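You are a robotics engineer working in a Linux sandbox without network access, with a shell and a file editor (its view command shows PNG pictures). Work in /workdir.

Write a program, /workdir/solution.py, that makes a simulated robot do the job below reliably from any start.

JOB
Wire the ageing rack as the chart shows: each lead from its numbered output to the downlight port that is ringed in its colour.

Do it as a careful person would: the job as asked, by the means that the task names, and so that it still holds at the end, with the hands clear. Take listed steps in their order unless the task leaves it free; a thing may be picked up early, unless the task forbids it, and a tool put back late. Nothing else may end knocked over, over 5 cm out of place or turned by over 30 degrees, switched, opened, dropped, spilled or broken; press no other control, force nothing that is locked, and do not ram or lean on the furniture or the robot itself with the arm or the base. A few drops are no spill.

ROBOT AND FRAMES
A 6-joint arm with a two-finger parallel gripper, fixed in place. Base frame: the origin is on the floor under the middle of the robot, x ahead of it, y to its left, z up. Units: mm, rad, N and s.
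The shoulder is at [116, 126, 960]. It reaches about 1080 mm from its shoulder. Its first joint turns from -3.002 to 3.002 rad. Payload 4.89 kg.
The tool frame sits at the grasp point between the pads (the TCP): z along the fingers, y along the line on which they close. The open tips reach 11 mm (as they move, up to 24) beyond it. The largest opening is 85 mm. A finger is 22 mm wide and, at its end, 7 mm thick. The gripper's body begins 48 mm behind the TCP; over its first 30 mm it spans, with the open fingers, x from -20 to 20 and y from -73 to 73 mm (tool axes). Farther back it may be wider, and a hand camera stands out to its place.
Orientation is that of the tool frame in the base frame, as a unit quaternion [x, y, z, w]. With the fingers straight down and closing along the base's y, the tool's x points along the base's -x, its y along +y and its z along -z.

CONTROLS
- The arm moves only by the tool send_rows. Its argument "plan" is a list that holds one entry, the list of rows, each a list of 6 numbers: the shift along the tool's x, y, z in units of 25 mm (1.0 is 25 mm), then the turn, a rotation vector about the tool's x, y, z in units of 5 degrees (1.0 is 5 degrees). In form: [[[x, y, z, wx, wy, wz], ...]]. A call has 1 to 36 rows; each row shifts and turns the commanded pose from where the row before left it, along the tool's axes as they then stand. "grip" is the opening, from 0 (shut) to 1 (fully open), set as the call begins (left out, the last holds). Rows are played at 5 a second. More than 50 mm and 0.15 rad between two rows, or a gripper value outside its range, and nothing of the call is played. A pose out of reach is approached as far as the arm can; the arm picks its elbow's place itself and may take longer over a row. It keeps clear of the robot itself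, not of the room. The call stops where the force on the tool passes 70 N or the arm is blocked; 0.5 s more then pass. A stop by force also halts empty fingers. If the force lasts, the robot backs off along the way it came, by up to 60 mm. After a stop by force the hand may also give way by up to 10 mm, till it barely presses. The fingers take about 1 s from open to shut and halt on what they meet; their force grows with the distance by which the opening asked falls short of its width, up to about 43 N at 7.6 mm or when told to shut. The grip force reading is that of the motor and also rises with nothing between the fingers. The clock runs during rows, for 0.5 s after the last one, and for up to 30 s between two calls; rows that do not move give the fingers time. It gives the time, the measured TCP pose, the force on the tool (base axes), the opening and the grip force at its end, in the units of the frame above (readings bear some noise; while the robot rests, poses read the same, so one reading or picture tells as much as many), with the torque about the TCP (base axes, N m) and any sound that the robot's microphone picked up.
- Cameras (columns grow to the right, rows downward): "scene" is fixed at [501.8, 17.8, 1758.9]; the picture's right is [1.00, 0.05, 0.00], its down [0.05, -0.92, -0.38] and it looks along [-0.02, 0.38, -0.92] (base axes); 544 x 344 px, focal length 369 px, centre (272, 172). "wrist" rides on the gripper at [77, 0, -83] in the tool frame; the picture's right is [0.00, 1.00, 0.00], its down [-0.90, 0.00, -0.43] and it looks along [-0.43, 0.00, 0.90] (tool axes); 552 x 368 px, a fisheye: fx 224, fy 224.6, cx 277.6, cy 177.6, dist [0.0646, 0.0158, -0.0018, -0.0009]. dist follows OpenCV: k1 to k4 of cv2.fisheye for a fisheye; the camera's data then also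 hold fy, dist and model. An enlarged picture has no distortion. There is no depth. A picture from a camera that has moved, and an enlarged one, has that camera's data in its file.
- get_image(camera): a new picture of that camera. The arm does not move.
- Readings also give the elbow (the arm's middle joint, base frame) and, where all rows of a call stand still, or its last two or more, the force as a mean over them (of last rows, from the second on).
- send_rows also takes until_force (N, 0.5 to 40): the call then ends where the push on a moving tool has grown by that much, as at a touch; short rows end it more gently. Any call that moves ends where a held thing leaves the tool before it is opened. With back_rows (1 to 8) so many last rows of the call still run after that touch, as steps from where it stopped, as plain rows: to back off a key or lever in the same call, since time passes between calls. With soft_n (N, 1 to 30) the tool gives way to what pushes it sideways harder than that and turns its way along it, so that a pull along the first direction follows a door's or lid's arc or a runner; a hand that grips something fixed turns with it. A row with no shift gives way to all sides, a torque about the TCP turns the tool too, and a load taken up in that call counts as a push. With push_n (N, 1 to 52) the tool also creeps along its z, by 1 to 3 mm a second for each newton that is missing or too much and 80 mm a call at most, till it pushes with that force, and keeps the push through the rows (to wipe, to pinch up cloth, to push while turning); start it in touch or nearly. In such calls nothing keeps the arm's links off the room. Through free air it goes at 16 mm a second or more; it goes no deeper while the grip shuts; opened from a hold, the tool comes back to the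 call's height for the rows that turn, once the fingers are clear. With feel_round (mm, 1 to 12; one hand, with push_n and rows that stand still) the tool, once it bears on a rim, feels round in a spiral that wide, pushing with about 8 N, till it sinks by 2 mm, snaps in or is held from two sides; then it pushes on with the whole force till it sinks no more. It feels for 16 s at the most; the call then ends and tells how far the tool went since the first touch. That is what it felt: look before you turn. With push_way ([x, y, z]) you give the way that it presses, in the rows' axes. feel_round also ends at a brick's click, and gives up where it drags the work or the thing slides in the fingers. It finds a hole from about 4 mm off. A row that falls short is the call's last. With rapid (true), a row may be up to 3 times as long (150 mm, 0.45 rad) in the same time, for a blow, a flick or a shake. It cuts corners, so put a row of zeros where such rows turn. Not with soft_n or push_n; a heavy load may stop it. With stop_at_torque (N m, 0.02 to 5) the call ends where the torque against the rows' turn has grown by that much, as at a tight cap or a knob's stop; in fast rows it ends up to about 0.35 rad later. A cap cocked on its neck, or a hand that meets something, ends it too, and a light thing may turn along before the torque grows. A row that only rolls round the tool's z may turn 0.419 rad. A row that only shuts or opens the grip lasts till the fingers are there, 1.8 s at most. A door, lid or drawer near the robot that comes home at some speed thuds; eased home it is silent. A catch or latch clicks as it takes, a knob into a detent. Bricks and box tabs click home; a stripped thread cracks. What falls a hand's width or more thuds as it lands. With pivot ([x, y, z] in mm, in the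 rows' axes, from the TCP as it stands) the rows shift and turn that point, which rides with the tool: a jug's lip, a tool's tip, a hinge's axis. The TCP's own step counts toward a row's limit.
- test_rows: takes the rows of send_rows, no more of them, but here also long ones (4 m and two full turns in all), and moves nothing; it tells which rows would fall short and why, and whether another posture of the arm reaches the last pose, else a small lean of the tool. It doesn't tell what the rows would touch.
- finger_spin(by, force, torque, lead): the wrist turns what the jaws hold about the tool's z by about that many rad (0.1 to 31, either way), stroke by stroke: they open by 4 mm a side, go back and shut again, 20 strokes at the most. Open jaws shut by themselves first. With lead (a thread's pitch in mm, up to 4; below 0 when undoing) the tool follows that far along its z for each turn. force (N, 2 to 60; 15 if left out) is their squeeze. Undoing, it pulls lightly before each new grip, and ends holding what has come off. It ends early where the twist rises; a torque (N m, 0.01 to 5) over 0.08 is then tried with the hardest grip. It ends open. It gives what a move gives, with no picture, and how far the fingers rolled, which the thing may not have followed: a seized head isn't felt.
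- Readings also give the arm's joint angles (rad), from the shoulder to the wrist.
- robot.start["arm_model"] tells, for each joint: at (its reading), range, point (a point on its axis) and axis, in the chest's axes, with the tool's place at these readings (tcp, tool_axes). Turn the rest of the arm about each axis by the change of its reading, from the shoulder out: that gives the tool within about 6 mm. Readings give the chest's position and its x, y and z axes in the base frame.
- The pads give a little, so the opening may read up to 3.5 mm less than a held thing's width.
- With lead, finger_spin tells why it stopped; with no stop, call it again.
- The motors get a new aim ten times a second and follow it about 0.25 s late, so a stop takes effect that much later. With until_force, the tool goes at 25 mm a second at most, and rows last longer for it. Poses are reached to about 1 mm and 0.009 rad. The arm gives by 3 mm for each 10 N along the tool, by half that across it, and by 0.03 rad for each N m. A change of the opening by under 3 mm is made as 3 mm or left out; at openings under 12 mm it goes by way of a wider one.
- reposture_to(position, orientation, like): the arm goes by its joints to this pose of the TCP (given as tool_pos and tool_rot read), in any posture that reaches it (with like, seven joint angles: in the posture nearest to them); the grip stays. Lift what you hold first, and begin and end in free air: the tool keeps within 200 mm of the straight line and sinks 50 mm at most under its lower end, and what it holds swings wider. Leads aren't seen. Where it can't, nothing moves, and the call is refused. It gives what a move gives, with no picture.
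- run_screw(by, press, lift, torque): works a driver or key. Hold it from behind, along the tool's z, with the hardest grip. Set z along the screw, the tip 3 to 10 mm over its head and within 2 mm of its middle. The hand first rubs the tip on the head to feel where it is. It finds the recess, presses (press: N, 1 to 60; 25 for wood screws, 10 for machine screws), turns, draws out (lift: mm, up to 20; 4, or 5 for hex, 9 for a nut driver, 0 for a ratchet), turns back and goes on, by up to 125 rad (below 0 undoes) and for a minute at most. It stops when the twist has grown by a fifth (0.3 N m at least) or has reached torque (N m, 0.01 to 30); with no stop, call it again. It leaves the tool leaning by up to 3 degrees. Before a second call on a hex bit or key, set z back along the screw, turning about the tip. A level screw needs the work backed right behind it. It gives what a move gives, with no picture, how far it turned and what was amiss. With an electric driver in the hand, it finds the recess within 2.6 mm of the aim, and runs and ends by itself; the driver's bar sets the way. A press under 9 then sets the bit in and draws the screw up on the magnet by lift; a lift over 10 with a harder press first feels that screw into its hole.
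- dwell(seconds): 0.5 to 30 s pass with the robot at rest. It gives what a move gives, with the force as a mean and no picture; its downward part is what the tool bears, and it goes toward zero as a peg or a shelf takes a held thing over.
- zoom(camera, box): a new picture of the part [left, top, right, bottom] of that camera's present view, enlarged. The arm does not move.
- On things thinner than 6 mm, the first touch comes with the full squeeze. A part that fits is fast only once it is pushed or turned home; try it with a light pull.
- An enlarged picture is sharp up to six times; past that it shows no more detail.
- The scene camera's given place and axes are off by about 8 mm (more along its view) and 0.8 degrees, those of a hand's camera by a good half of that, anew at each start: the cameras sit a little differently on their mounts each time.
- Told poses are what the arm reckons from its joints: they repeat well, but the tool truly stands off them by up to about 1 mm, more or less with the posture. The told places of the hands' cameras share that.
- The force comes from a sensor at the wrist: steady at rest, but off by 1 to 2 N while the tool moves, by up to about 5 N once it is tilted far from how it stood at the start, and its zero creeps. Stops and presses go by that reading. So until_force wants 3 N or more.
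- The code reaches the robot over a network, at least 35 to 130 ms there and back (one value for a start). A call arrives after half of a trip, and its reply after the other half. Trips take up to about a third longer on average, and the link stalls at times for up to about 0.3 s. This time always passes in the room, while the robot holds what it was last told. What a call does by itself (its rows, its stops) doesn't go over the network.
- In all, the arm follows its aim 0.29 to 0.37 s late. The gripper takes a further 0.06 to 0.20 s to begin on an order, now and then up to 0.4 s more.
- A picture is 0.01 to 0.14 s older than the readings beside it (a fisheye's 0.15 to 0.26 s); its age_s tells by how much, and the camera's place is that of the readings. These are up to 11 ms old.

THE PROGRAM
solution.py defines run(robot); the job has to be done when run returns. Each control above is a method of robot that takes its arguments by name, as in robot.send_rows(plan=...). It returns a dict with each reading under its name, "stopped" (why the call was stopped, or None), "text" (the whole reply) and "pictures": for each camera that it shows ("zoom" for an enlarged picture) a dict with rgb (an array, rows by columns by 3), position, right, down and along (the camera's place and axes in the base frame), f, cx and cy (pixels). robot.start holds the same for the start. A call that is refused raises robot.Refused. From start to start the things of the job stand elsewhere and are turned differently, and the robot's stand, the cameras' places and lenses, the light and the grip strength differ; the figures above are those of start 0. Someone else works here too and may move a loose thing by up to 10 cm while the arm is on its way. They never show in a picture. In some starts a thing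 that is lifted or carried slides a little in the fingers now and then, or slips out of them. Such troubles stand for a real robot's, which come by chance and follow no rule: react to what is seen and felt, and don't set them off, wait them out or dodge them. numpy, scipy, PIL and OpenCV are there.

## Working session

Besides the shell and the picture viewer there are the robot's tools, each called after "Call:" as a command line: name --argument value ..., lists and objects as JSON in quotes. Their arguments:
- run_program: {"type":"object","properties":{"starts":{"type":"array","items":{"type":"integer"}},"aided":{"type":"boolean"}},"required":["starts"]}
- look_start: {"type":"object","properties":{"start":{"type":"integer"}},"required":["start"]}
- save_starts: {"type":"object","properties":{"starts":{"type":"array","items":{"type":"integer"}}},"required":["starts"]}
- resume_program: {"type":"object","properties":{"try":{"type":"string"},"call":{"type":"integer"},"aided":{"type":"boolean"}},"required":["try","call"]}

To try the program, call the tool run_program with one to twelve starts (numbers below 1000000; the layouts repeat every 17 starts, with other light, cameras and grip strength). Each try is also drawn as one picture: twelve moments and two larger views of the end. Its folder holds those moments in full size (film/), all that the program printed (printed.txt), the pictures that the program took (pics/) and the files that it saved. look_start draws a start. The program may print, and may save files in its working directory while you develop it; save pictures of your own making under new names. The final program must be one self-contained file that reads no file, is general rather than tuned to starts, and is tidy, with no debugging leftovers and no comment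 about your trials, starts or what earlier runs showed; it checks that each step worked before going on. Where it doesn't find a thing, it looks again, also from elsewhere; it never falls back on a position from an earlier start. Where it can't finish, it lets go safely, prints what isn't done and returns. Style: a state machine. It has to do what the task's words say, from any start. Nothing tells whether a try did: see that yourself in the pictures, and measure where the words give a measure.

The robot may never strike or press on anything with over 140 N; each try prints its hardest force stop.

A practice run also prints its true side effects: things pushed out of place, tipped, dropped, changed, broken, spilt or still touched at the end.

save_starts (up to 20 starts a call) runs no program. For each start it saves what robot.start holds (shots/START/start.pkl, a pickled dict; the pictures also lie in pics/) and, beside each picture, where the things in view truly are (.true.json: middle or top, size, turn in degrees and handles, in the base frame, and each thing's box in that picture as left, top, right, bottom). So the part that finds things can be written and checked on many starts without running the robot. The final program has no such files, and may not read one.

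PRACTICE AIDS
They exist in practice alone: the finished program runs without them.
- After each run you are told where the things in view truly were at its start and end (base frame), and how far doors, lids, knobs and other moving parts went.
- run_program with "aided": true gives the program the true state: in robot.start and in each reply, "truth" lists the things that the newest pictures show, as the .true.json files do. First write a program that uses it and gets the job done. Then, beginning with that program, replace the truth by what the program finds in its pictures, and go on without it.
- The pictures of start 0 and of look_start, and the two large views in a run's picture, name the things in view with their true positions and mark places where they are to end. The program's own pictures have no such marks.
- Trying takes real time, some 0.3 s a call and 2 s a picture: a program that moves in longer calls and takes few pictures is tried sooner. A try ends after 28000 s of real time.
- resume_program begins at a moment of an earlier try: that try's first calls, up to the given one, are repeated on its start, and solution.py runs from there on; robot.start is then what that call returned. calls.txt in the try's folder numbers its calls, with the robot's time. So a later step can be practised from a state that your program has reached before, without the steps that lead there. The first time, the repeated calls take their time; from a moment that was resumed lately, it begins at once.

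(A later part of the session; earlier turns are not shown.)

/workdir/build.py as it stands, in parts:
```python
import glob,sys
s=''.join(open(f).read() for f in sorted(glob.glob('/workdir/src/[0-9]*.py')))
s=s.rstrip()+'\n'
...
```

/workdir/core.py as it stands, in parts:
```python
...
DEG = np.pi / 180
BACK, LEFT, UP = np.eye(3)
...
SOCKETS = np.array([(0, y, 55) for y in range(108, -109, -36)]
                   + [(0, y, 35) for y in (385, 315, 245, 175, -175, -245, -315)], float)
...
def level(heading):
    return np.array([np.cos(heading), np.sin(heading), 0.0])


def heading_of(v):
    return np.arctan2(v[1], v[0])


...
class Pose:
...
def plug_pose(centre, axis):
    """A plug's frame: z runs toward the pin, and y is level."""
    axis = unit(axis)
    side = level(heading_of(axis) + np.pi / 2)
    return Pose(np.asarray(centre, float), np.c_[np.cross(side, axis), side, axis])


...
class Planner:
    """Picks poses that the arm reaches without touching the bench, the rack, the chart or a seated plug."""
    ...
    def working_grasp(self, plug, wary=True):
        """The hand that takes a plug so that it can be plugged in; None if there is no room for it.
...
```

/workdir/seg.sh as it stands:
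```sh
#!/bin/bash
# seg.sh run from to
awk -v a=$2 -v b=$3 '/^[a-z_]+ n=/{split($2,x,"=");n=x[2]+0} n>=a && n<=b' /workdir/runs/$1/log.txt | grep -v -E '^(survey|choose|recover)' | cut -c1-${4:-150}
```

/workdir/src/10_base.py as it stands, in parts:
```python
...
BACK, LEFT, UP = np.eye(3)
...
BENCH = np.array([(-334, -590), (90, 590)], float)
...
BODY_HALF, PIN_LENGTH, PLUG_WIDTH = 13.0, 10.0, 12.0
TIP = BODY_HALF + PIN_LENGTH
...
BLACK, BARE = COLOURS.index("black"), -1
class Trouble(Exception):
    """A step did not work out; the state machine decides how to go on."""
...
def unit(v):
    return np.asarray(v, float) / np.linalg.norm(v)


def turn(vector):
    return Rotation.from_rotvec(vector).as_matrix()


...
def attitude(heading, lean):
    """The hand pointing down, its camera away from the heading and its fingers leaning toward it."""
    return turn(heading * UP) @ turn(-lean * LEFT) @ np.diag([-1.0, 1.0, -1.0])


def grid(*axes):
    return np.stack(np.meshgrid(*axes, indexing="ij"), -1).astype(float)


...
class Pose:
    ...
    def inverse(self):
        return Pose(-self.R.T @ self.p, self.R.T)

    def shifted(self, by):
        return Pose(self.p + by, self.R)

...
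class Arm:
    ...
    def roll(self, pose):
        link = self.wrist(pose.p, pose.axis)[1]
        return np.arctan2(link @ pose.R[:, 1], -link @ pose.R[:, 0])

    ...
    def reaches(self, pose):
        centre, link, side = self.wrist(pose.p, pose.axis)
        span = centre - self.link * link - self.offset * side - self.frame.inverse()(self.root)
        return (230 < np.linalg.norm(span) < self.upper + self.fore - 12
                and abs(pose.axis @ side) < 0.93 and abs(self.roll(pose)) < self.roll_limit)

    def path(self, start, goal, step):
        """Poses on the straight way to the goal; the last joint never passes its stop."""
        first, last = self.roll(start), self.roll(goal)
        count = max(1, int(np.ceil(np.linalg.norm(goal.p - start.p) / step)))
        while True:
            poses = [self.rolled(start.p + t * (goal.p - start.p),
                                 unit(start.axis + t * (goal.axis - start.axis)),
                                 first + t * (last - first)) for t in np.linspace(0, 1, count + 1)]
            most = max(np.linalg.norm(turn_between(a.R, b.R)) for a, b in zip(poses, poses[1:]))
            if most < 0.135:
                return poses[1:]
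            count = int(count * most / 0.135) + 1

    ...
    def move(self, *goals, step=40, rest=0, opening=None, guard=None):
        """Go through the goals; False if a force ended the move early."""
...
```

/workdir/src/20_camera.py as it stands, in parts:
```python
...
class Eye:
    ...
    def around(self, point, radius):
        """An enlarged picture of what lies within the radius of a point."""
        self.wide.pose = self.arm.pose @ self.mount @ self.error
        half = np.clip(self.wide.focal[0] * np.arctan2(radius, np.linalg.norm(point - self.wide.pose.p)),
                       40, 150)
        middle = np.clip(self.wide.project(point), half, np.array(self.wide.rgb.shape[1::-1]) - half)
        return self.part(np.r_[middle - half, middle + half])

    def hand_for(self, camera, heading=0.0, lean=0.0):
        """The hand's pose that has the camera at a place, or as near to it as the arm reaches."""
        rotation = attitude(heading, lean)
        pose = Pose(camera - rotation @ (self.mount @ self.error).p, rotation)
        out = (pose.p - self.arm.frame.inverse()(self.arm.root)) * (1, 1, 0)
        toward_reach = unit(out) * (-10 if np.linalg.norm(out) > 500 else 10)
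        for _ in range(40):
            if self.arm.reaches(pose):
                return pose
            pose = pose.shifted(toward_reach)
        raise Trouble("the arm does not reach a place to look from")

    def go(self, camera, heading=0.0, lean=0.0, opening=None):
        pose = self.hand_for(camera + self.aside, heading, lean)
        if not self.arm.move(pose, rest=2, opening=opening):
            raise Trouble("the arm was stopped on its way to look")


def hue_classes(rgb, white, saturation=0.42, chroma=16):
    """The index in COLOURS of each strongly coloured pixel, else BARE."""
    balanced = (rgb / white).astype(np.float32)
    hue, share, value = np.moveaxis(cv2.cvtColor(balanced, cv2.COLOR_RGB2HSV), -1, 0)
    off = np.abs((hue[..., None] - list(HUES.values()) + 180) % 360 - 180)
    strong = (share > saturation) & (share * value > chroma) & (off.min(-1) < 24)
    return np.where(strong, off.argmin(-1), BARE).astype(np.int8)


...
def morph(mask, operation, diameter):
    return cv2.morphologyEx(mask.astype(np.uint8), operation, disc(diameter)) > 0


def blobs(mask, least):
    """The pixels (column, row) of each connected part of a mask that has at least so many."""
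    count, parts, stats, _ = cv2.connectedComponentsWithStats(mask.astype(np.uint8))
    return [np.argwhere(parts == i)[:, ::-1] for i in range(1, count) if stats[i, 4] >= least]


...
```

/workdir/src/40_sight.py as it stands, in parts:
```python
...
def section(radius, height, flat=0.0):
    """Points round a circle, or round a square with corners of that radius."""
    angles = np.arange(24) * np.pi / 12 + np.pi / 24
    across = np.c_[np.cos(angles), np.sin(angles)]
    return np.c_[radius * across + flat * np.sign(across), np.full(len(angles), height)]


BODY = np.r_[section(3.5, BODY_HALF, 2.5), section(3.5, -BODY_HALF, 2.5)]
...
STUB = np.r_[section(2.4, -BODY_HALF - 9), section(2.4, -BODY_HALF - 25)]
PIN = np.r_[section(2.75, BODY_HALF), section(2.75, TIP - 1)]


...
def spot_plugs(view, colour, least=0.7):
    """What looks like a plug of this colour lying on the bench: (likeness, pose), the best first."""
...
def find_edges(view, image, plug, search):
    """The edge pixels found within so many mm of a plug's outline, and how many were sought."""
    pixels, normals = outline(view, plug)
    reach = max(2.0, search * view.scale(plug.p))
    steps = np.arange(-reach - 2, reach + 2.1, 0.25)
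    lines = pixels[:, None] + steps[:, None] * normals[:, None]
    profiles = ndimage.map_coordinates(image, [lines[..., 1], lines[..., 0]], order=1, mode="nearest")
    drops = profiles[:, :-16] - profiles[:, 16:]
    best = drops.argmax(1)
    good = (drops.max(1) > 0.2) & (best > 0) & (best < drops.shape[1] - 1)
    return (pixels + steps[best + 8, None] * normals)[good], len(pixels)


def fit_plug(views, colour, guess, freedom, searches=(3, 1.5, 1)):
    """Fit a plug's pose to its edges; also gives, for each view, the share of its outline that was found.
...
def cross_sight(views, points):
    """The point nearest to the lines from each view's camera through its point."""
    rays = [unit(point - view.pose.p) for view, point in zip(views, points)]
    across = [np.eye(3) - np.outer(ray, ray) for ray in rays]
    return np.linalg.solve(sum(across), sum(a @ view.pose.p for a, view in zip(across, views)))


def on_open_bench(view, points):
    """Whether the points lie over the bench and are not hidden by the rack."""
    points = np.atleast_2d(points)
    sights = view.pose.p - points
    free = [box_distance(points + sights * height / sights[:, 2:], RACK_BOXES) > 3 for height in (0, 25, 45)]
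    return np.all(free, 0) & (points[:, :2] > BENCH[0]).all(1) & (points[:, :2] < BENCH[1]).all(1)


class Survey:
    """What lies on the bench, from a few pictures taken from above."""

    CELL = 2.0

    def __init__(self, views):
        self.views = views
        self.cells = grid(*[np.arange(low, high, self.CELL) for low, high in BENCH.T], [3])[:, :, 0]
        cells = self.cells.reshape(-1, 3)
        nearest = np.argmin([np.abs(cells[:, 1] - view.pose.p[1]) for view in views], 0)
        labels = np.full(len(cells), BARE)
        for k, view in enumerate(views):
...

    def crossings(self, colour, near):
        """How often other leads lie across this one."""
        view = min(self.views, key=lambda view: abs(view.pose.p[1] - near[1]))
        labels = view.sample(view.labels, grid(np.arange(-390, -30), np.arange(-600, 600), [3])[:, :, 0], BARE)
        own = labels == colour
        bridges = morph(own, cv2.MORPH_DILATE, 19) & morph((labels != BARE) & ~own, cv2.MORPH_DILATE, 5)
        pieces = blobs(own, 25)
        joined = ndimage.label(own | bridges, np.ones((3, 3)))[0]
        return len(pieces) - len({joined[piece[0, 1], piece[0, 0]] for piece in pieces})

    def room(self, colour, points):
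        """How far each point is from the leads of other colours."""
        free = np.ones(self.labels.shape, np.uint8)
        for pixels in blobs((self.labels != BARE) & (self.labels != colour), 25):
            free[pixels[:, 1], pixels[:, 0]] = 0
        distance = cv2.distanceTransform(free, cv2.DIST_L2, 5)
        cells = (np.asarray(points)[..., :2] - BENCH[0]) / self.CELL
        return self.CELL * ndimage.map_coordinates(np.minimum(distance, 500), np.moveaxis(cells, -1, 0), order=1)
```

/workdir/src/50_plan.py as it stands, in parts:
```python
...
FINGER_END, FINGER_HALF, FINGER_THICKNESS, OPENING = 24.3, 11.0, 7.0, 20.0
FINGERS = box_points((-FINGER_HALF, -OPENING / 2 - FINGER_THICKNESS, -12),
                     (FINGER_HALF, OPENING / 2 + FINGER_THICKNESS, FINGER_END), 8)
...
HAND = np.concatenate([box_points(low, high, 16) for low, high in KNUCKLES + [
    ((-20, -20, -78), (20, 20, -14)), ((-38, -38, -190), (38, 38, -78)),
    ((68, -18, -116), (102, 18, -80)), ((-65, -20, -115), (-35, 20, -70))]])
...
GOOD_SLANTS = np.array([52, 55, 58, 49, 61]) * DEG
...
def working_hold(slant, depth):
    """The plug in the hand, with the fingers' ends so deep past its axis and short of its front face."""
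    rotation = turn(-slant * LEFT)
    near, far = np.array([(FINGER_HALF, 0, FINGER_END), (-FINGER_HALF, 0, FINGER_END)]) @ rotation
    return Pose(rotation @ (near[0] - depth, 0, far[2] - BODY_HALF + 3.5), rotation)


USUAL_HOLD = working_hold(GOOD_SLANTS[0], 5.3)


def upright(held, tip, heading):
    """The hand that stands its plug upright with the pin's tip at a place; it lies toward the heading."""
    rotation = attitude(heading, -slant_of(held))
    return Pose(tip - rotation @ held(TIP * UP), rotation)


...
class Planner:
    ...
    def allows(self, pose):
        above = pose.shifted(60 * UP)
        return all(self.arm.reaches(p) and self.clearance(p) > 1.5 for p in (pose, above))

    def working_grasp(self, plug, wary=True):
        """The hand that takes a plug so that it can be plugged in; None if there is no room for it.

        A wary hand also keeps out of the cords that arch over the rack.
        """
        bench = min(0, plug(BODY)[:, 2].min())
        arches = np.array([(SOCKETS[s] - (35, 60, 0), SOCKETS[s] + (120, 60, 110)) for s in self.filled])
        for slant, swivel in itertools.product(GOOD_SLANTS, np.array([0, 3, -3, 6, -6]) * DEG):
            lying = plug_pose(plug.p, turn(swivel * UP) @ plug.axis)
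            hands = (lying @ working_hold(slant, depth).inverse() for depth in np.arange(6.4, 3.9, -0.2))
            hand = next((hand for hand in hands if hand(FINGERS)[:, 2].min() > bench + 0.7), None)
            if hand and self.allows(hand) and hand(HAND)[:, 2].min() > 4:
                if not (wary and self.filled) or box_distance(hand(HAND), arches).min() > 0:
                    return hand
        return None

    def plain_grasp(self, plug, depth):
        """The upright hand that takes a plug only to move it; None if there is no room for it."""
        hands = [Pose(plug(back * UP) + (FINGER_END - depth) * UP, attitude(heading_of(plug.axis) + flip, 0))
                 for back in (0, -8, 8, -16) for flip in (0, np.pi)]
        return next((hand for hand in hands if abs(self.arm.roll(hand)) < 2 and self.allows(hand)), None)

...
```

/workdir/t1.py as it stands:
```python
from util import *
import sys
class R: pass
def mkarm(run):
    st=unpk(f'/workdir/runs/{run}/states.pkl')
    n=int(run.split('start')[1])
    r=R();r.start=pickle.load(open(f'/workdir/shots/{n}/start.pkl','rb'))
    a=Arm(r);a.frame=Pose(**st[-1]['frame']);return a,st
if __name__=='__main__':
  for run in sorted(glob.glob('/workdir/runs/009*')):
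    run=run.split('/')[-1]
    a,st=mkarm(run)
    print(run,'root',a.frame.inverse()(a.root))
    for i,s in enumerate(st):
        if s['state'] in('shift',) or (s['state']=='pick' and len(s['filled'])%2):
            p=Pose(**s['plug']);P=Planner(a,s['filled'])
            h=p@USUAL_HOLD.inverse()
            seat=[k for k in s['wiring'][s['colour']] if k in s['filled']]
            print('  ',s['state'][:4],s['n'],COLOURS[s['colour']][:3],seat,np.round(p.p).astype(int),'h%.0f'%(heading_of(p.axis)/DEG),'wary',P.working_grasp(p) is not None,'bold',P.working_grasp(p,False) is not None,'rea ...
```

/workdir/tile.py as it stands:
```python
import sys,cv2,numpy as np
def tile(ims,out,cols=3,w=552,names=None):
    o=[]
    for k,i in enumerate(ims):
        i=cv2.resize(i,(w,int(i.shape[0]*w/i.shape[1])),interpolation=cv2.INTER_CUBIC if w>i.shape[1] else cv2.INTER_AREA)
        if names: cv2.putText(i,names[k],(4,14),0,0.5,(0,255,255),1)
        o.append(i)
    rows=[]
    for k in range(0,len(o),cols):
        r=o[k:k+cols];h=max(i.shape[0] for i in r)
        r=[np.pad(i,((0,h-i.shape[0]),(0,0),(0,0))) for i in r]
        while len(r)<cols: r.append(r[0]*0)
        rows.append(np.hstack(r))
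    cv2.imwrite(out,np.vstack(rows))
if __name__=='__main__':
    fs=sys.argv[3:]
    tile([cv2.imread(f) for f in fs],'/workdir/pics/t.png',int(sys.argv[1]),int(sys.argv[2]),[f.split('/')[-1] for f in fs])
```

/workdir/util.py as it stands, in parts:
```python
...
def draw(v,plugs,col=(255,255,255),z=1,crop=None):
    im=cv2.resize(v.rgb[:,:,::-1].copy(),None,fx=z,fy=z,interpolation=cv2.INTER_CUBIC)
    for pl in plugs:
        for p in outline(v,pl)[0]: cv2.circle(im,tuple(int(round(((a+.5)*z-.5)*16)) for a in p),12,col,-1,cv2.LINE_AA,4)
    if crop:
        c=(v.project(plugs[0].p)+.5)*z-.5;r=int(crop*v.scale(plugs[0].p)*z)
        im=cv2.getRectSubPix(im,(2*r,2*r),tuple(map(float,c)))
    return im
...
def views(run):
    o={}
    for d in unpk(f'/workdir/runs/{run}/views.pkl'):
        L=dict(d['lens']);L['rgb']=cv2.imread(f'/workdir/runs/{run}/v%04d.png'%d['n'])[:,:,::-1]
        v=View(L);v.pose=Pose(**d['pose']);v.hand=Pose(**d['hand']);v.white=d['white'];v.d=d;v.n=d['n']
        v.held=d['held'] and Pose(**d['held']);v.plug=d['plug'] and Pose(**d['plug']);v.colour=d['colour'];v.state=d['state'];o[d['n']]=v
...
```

View /workdir/pics/t.png

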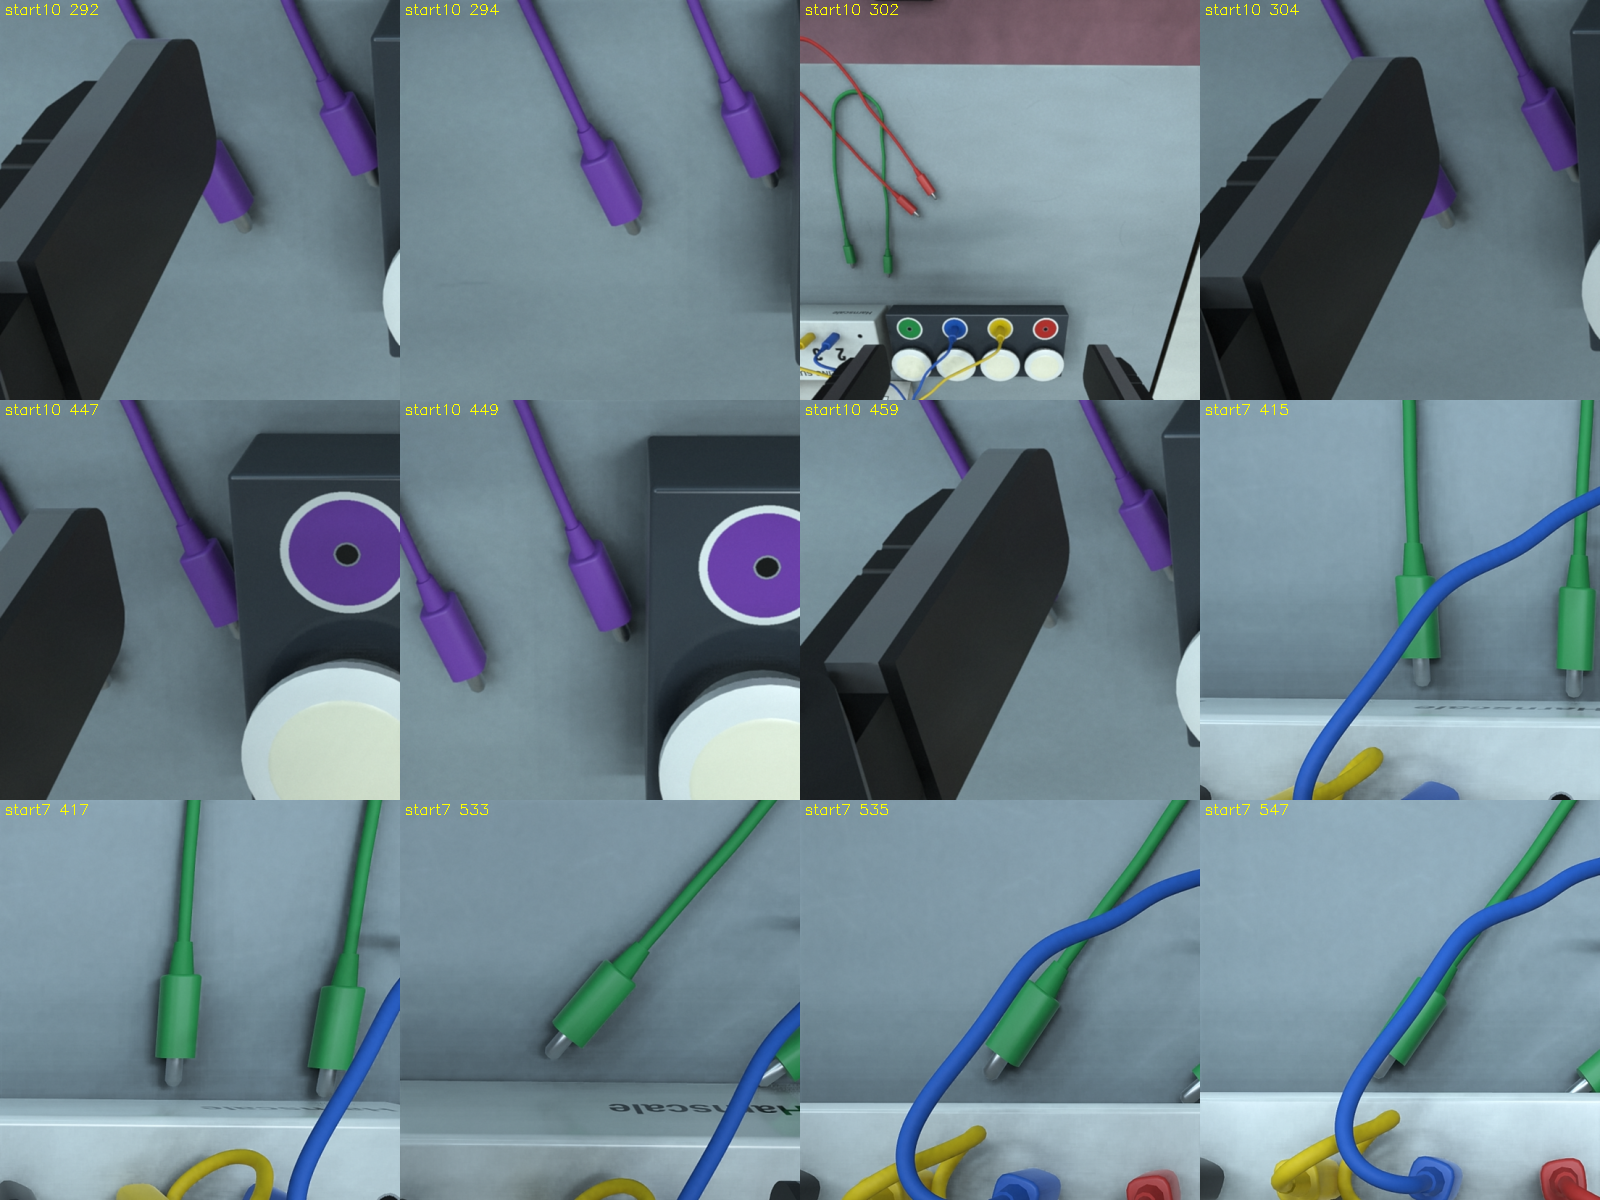

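```bash
cd /workdir && ./seg.sh 009_start0 366 400 | grep -v '#'; ./seg.sh 009_start0 661 694 | grep -v '#'; cat > t2.py <<'E'
from util import *
V=views('009_start0')
ims=[];names=[]
for n in (374,385,670,681):
    if n not in V: n=min(V,key=lambda k:abs(k-n))
    v=V[n];pl=v.hand@v.held
    ims.append(draw(v,[pl],z=1.5,crop=24));names.append(str(n))
    im=cv2.GaussianBlur(np.log(v.rgb.max(2).astype(np.float32)+10),None,1.2)
    g=np.hypot(cv2.Sobel(im,-1,1,0),cv2.Sobel(im,-1,0,1))
    v.rgb=np.repeat(np.clip(g*400,0,255).astype(np.uint8)[...,None],3,2)
    ims.append(draw(v,[pl],(0,0,255),z=1.5,crop=24));names.append(str(n))
tile(ims,'pics/t.png',4,380,names)
E
python t2.py
```

```text
pick n=366 t=692 red 
   fit [368] [-142.2  166.4    5.8] h-154 p-2.9 [0.57] moved [-0.1  0.3  0. ] [-0.4 -0.1 -4.1] err [-0.2  0.3  2.2] 85
carry_second n=372 t=706 red 
   fit [374] [-131.3  107.8  137.4] h-176 p-87.9 [0.56] moved [-1.2 -0.   0.4] [ 0.  -2.1  1.6] err [-1.5  0.5  2.6] 8
   fit [374] [-130.6  107.9  136.4] h9 p-69.2 [0.85] moved [-0.9  0.1  1.2] [0.  6.5 0.5] err [-2.7  0.4  0.6] 8
   hold [-1.2  0.  24.7] 36.8 w 12.0
aim n=375 t=715 red 0
      d 0.8 [-0.  -0.1 -0.3] [-11.5  -0.3] 12.0
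push n=379 t=722 red 0
      d 0.2 [-1.9 -0.1  9.5] [-0.4 -0.2] 12.0
back_off n=381 t=724 red 
      d 0.3 [-0.  -0.3  0.7] [-0.6 -0.2] 12.0
      d -3.9 [-0.1  0.3 -1.3] [-0.8 -0. ] 12.0
      d -8.8 [ 0.   0.  -1.1] [-0.3 -0.6] 12.0
      d -8.8 [ 0.   0.  -1.1] [-0.3 -0.6] 12.0
   fit [385] [-95.5 108.4 137.5] h135 p-89.9 [0.81] moved [-0.   0.1  1.1] [ 0.  -0.   1.4] err [-1.9 -0.2  0.6] 13
   hold [-1.6  0.  25.1] 36.8 w 12.0
aim n=385 t=730 red 0
      d 1.5 [-0.4 -0.1 -0.3] [-8.6 -8.7] 12.0
push n=389 t=740 red 0
      d 0.2 [-1.3 -0.1  9. ] [-0.1 -0.2] 12.0
back_off n=391 t=742 red 
      d 0.2 [ 0.7 -0.   2.1] [-0.1 -0.3] 12.0
      d -3.9 [-0.1 -0.1 -0.9] [-0.2 -0.2] 12.0
      d -9.0 [-0.2 -0.4 -1.2] [-0.3 -0.1] 12.0
      d -9.0 [-0.2 -0.4 -1.2] [-0.3 -0.1] 12.0
   fit [395] [-95.4 107.7 136.8] h-93 p-89.7 [0.81] moved [-0.   0.1  0.9] [0.  0.1 0.6] err [-2.2  0.5  0.9] 14
   hold [-1.5  0.  24.9] 36.7 w 12.0
aim n=395 t=748 red 0
      d 1.1 [-0.1 -0.3  0. ] [-8.7  7.3] 12.0
push n=399 t=758 red 0
      d 0.7 [-0.9 -0.1  9.6] [-1.4  0. ] 12.0
pick n=661 t=1223 purple 
   fit [663] [-158.3 -140.7    5.9] h140 p-4.3 [0.78] moved [-0.2  0.8  0.1] [ 0.4 -0.3 -3.6]
carry_second n=667 t=1236 purple 
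   fit [670] [-131.8  -36.1  136.5] h-177 p-87.4 [0.79] moved [-0.8 -0.   0.6] [-0.1 -2.7  5.1]
   fit [670] [-130.1  -36.1  137.2] h-0 p-80.6 [0.75] moved [ 0.9 -0.1  0.1] [-0.  -5.   2.4]
   fit [670] [-131.4  -36.3  135.8] h-173 p-85.4 [0.92] moved [-0.1  0.1  1.3] [-0.1  9.7  4.3]
   hold [-1.2  0.  24.6] 63.3 w 12.0
aim n=671 t=1252 purple 4
      d 2.9 [ 0.4 -0.1 -1.5] [-12.2  -1. ] 12.0
push n=675 t=1259 purple 4
      d 0.6 [-2.3  1.9  7.3] [-0.3  0.1] 12.0
back_off n=677 t=1261 purple 
      d 0.5 [ 0.9 -0.2 -0.2] [-0.2  0.1] 12.0
      d -3.3 [ 0.5  0.1 -2.7] [-0.7  0.2] 12.0
      d -9.1 [ 0.6  0.3 -2.7] [-0.7  0.2] 12.0
      d -9.1 [ 0.6  0.3 -2.7] [-0.7  0.2] 12.0
   fit [681] [-95.  -36.5 135.8] h-4 p-89.0 [0.8] moved [-0.3 -0.1  0.7] [-0.   1.   4.7]
   hold [-0.2 -0.  22.5] 62.3 w 12.0
aim n=681 t=1267 purple 4
      d 1.2 [ 0.8  0.1 -1.5] [-9.  -7.3] 12.0
push n=685 t=1277 purple 4
      d 0.5 [0.  0.6 8.8] [-0.3 -0.4] 12.0
back_off n=687 t=1279 purple 
      d 0.5 [2.  0.1 0.1] [-0.2 -0.3] 12.0
      d -4.4 [ 0.8 -0.  -2.4] [-0.3 -0.4] 12.0
      d -4.4 [ 0.8 -0.  -2.4] [-0.3 -0.4] 12.0
   fit [690] [-94.7 -36.6 137.4] h95 p-89.7 [0.84] moved [ 0.3 -0.1  0.7] [-0.   0.2  1.9]
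   hold [-0.2 -0.  22.4] 62.1 w 12.0
aim n=690 t=1284 purple 4
      d 1.1 [ 0.8 -0.1 -1.5] [-9.6  7.1] 12.0
push n=694 t=1293 purple 4
      d 2.0 [-0.3  0.   5.8] [-2.4  0.4] 12.0
      d 2.0 [-4.2  0.8 14.8] [-2.3  0.3] 12.0
      d 1.9 [-4.5  0.8 22.2] [-2.3  0.5] 12.0
      d 8.9 [-2.5 -0.8 17.2] [-2.1  0. ] 12.0
      d 9.8 [-4.2  0.9 24.9] [-2.1 -0.1] 12.0
```

View /workdir/pics/t.png

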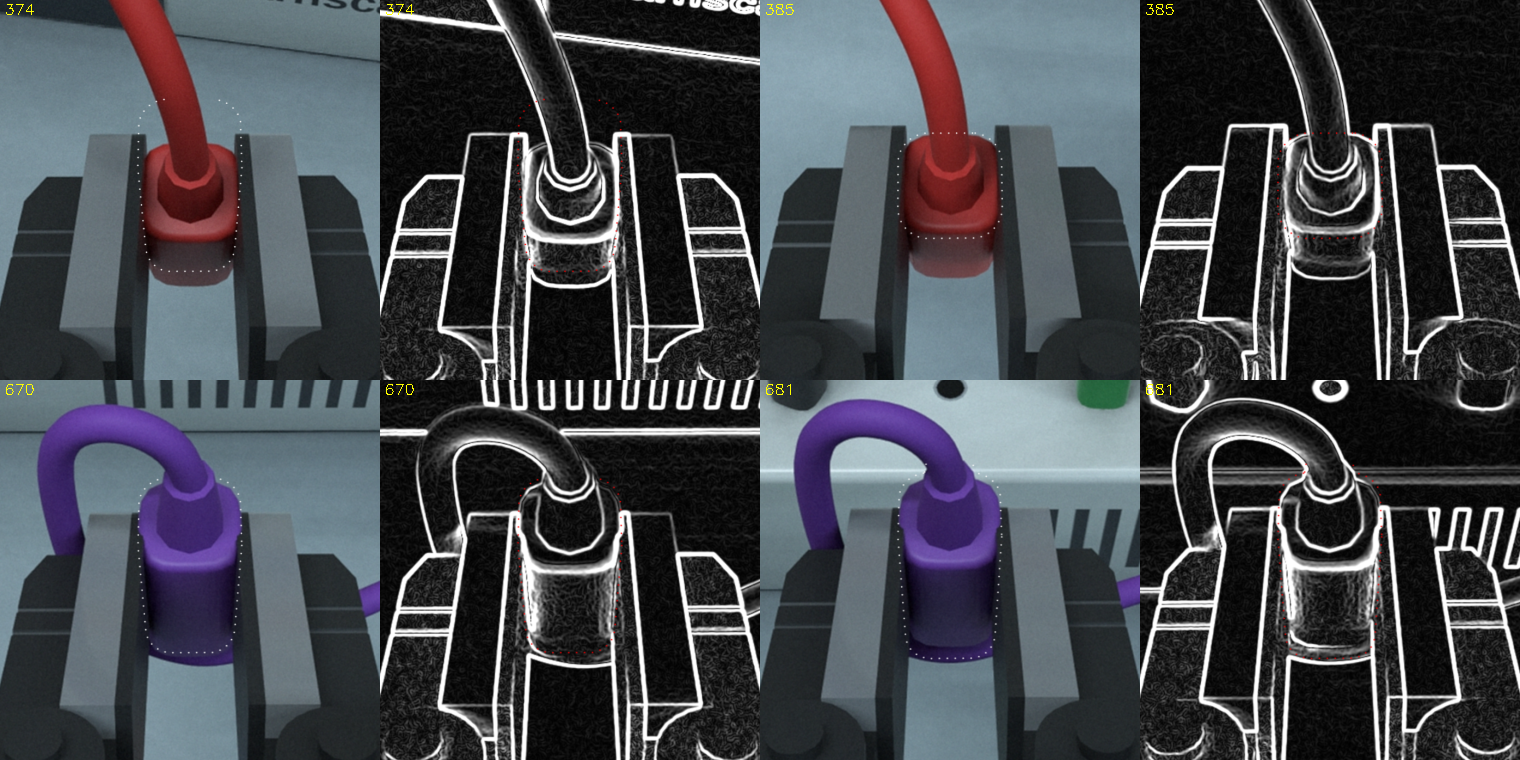

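```bash
cd /workdir && cat > t2.py <<'E'
from t1 import *
import re
a,st=mkarm('009_start3')
P=Planner(a,set(range(14)))
hs=np.arange(80,281,5)
print(' '*10,''.join('%-4d'%h for h in hs[::4]))
for y in (-450,-120,100,260,480):
    for x in (-90,-110,-130,-150,-190):
        print('%5d%5d'%(y,x),''.join('.#'[P.working_grasp(plug_pose((x,y,6),level(h*DEG)-0.04*UP),False) is not None] for h in hs))
for run in sorted(glob.glob('/workdir/runs/009*')):
    run=run.split('/')[-1]
    a,st=mkarm(run)
    pl=[np.array(re.search(r'\[(.*)\]',l).group(1).split(),float) for l in open(f'runs/{run}/log.txt') if l.startswith('   place')]
    k=0;o=[]
    for i,s in enumerate(st):
        if s['state']=='carry_first':
            nx=[t for t in st[i+1:] if t['state'] in('pick','shift')]
            if nx and nx[0]['colour']==s['colour']:
                so=st[i+1]['socket'];p=Pose(**nx[0]['plug']);d=(p.p-SOCKETS[so])[:2];e=(pl[k]-SOCKETS[so])[:2]
                o.append('s%d %d/%d>%d/%d h%d'%(so,heading_of(e)/DEG,np.hypot(*e),heading_of(d)/DEG,np.hypot(*d),heading_of(p.axis)/DEG))
            k+=1
    print(' | '.join(o))
E
python t2.py
```

```text
           80  100 120 140 160 180 200 220 240 260 280 
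 -450  -90 ########..........#######################
 -450 -110 ##########....###########################
 -450 -130 ##########.##############################
 -450 -150 ##########.##############################
 -450 -190 #########.###############################
 -120  -90 #########........................########
 -120 -110 ##############.................##########
 -120 -130 ###############..............############
 -120 -150 ##############..###.......###############
 -120 -190 ##############.##########################
  100  -90 ########.......................##########
  100 -110 ##########...................############
  100 -130 ############...............##############
  100 -150 ###############.........#################
  100 -190 ###################.#####################
  260  -90 ########........................#########
  260 -110 ############..###..........##############
  260 -130 #############..###........###############
  260 -150 ##################.....##################
  260 -190 ######################.##################
  480  -90 ##########......#########....############
  480 -110 ###########..############.###############
  480 -130 #########################.###############
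  480 -150 ##########################.##############
  480 -190 ##########################.##############
s12 140/260>127/221 h136 | s9 135/259>127/274 h129 | s3 -135/259>-125/268 h-113 | s10 -135/259>-129/239 h-123 | s7 -130/280>-122/258 h-165 | s2 135/259>117/210 h125 | s13 135/259>124/200 h133
s9 -127/279>-116/265 h-117 | s11 135/259>127/209 h133 | s6 -135/259>-131/245 h-133 | s2 122/279>114/279 h115 | s10 -135/259>-130/201 h-66 | s0 135/259>128/341 h119 | s4 135/259>126/216 h125
s12 140/260>128/225 h137 | s9 135/259>128/267 h128 | s10 -135/259>-125/243 h-130 | s3 -135/259>-125/257 h-125 | s8 -127/260>-127/223 h-147 | s0 -135/259>-126/263 h-130 | s4 -135/259>-127/258 h-128
s6 -142/279>-137/258 h-149 | s9 -124/280>-119/271 h-120 | s3 -135/259>-130/271 h-133 | s5 135/259>123/223 h137 | s7 -135/259>-124/235 h-133 | s2 135/259>125/259 h129 | s13 135/259>128/233 h140
s12 139/235>128/230 h135 | s7 -135/259>-122/240 h-126 | s2 135/259>122/261 h116 | s13 127/260>120/212 h128 | s11 157/234>150/163 h169 | s1 135/259>147/240 h90
s12 155/235>135/192 h147 | s1 -135/259>-127/268 h-128 | s3 -142/260>-131/256 h-128 | s8 -165/235>-155/157 h-179 | s13 135/259>130/222 h144 | s0 135/259>133/208 h-172 | s5 135/259>124/241 h125
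```

```bash
cd /workdir && cp -r src src_009 && python - <<'E'
import re
def sub(f,a,b,cnt=1):
    s=open(f).read();assert s.count(a)>=1,(f,a);open(f,'w').write(s.replace(a,b,cnt))
def between(f,a,b,new):
    s=open(f).read();i=s.index(a);j=s.index(b,i) if b else len(s);open(f,'w').write(s[:i]+new+s[j:])
B,C,S,P,J=['src/'+n for n in('10_base.py','20_camera.py','40_sight.py','50_plan.py','60_job.py')]
sub(B,'''    def path(self''','''    def within_reach(self, pose):
        """The pose, shifted toward the shoulder or away from it as far as need be."""
        out = (pose.p - self.frame.inverse()(self.root)) * (1, 1, 0)
        step = unit(out) * (-10 if np.linalg.norm(out) > 500 else 10)
        for _ in range(40):
            if self.reaches(pose):
                return pose
            pose = pose.shifted(step)
        raise Trouble("the arm does not reach the place")

    def path(self''')
between(C,'    def hand_for','def hue_classes','''    def hand_for(self, camera, heading=0.0, lean=0.0):
        """The hand's pose that has the camera at a place; after a setback it stands a little aside."""
        rotation = attitude(heading, lean)
        return Pose(camera + self.aside - rotation @ (self.mount @ self.error).p, rotation)

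    def go(self, camera, heading=0.0, lean=0.0, opening=None):
        pose = self.arm.within_reach(self.hand_for(camera, heading, lean))
        if not self.arm.move(pose, rest=2, opening=opening):
            raise Trouble("the arm was stopped on its way to look")

    def views_of(self, plug):
        """Pictures of a plug from one side after the other, for as long as more are asked for."""
        sides = sorted((plug(75 * LEFT), plug(-75 * LEFT)), key=lambda p: abs(p - self.arm.pose.p)[1])
        for lean, side in itertools.product(np.array([-10, 15, -25]) * DEG, sides):
            camera = side + 280 * (UP - np.tan(lean + 10 * DEG) * BACK)
            if self.arm.reaches(self.hand_for(camera, 0, lean)):
                self.go(camera, 0, lean)
                yield self.around(plug.p, 62)


''')
sub(S,'''PIN = np.r_[section(2.75, BODY_HALF), section(2.75, TIP - 1)]
''','')
sub(S,'''    drops = profiles[:, :-16] - profiles[:, 16:]
''','''    inner, outer = profiles[:, :-16], profiles[:, 16:]
    drops = np.where(outer < 0.3, inner - outer, 0)
''')
sub(S,'''def on_open_bench''','''def measure_plug(views, colour, guess):
    """A lying plug's pose from the first two of the views that show it well, and those two views."""
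    sightings = []
    for view in views:
        near = [plug for _, plug in spot_plugs(view, colour, 0.6) if np.linalg.norm(plug.p - guess.p) < 35]
        near.sort(key=lambda plug: np.linalg.norm(plug.p - guess.p))
        for (earlier, first), second in itertools.product(sightings, near):
            pair = [earlier, view]
            front, rear = (cross_sight(pair, [first(end * UP), second(end * UP)]) for end in (13, -13))
            if first.axis @ second.axis > 0.5 and 0 < (front + rear)[2] / 2 < 50:
                plug, shares = fit_plug(pair, colour, plug_pose((front + rear) / 2, front - rear),
                                        (4, 4, 4, 0.3, 0.3, 0.5))
                if min(shares) > 0.45:
                    return plug, pair
        sightings += [(view, plug) for plug in near]
    raise Trouble("the plug was not made out from near by")


def on_open_bench''')
sub(S,'CELL = 2.0','CELL = 1.5')
between(S,'    def crossings','    def room','''    def covers(self, colour, others):
        """Those of the other leads that lie across this one: they fill a gap in it."""
        own = self.labels == colour
        pieces, near = blobs(own, 12), morph(own, cv2.MORPH_DILATE, 13)

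        def parts(bridges):
            numbers = ndimage.label(own | bridges, np.ones((3, 3)))[0]
            return len({numbers[piece[0, 1], piece[0, 0]] for piece in pieces})

        return {other for other in set(others) - {colour}
                if parts(near & morph(self.labels == other, cv2.MORPH_DILATE, 5)) < len(pieces)}

    def cords(self, colour):
        """Poses along a cord at which the open fingers have bare bench on both sides, the clearest first."""
        places = self.cells[self.labels == colour][::5]
        along, beside = np.arange(-14, 15, 2), np.arange(7, 30, 2)
        cord, room = grid(along, [-1, 1], [0]), grid(along, np.r_[-beside, beside], [0])
        found = []
        for heading in np.arange(-90, 90, 10) * DEG:
            under, round_it = (self.at(self.labels, places[:, None] + part.reshape(-1, 3) @ turn(heading * UP).T)
                               for part in (cord, room))
            clearness = (under == colour).mean(1) - 5 * (round_it != BARE).mean(1)
            found += [(c, plug_pose(p, level(heading))) for c, p in zip(clearness, places) if c > 0.6]
        return [pose for _, pose in sorted(found, key=lambda item: -item[0])]

    def at(self, image, points):
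        cells = (np.asarray(points)[..., :2] - BENCH[0]) / self.CELL
        return ndimage.map_coordinates(image, np.moveaxis(cells, -1, 0), order=0)

''')
between(S,'        for pixels in blobs((self.labels != BARE)',None,'''        for pixels in blobs((self.labels != BARE) & (self.labels != colour), 45):
            free[pixels[:, 1], pixels[:, 0]] = 0
        return self.CELL * self.at(np.minimum(cv2.distanceTransform(free, cv2.DIST_L2, 5), 500), points)


''')
sub(P,'''USUAL_HOLD = working_hold(GOOD_SLANTS[0], 5.3)
''','''USUAL_HOLD = working_hold(GOOD_SLANTS[0], 5.3)
SHOULDER_HOLD = Pose((1 - FINGER_HALF, 0, FINGER_END) + BODY_HALF * USUAL_HOLD.axis, USUAL_HOLD.R)
''')
between(P,'    def working_grasp','    def plain_grasp','''    def working_grasp(self, plug):
        """The hand that takes a plug so that it can be plugged in; None if there is no room for it."""
        bench = min(0, plug(BODY)[:, 2].min())
        for slant, swivel in itertools.product(GOOD_SLANTS, np.array([0, 3, -3, 6, -6]) * DEG):
            lying = plug_pose(plug.p, turn(swivel * UP) @ plug.axis)
            hands = (lying @ working_hold(slant, depth).inverse() for depth in np.arange(6.4, 3.9, -0.2))
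            hand = next((hand for hand in hands if hand(FINGERS)[:, 2].min() > bench + 0.7), None)
            if hand and self.allows(hand) and hand(HAND)[:, 2].min() > 4:
                return hand
        return None

''')
between(P,'    def plain_grasp',None,'''    def plain_grasp(self, lying, depth):
        """The upright hand that takes a plug or cord only to move it; None if there is no room for it."""
        hands = [Pose(lying.p + (FINGER_END - depth) * UP, attitude(heading_of(lying.axis) + flip, 0))
                 for flip in (0, np.pi)]
        hand = min(hands, key=lambda hand: abs(self.arm.roll(hand)))
        return hand if self.allows(hand) else None

    def facing(self, held, socket, *senses):
        """The most frontal heading to plug in from, with the last joint turned in the first sense that serves."""
        others = Planner(self.arm, self.filled - {socket})
        for sense, off in itertools.product(senses, sorted(np.arange(-60, 61, 3) * DEG, key=abs)):
            hand = upright(held, SOCKETS[socket] - (PIN_LENGTH - 2) * UP, np.pi + off)
            if 0 < sense * self.arm.roll(hand) < self.arm.roll_limit - 0.04 and others.allows(hand):
                return np.pi + off
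        return None


''')
E
cat > ed.py <<'E'
def sub(f,a,b,cnt=1):
    s=open(f).read();assert s.count(a)>=1,(f,a);open(f,'w').write(s.replace(a,b,cnt))
def between(f,a,b,new):
    s=open(f).read();i=s.index(a);j=s.index(b,i) if b else len(s);open(f,'w').write(s[:i]+new+s[j:])
B,C,K,S,P,J=['/workdir/src/'+n for n in('10_base.py','20_camera.py','30_rack.py','40_sight.py','50_plan.py','60_job.py')]
E
cat build.py
```

```text
import glob,sys
s=''.join(open(f).read() for f in sorted(glob.glob('/workdir/src/[0-9]*.py')))
s=s.rstrip()+'\n'
open('/workdir/core.py','w').write(s)
for f in sys.argv[1:]: s+='\n\n'+open(f).read()
open('/workdir/solution.py','w').write(s)
```

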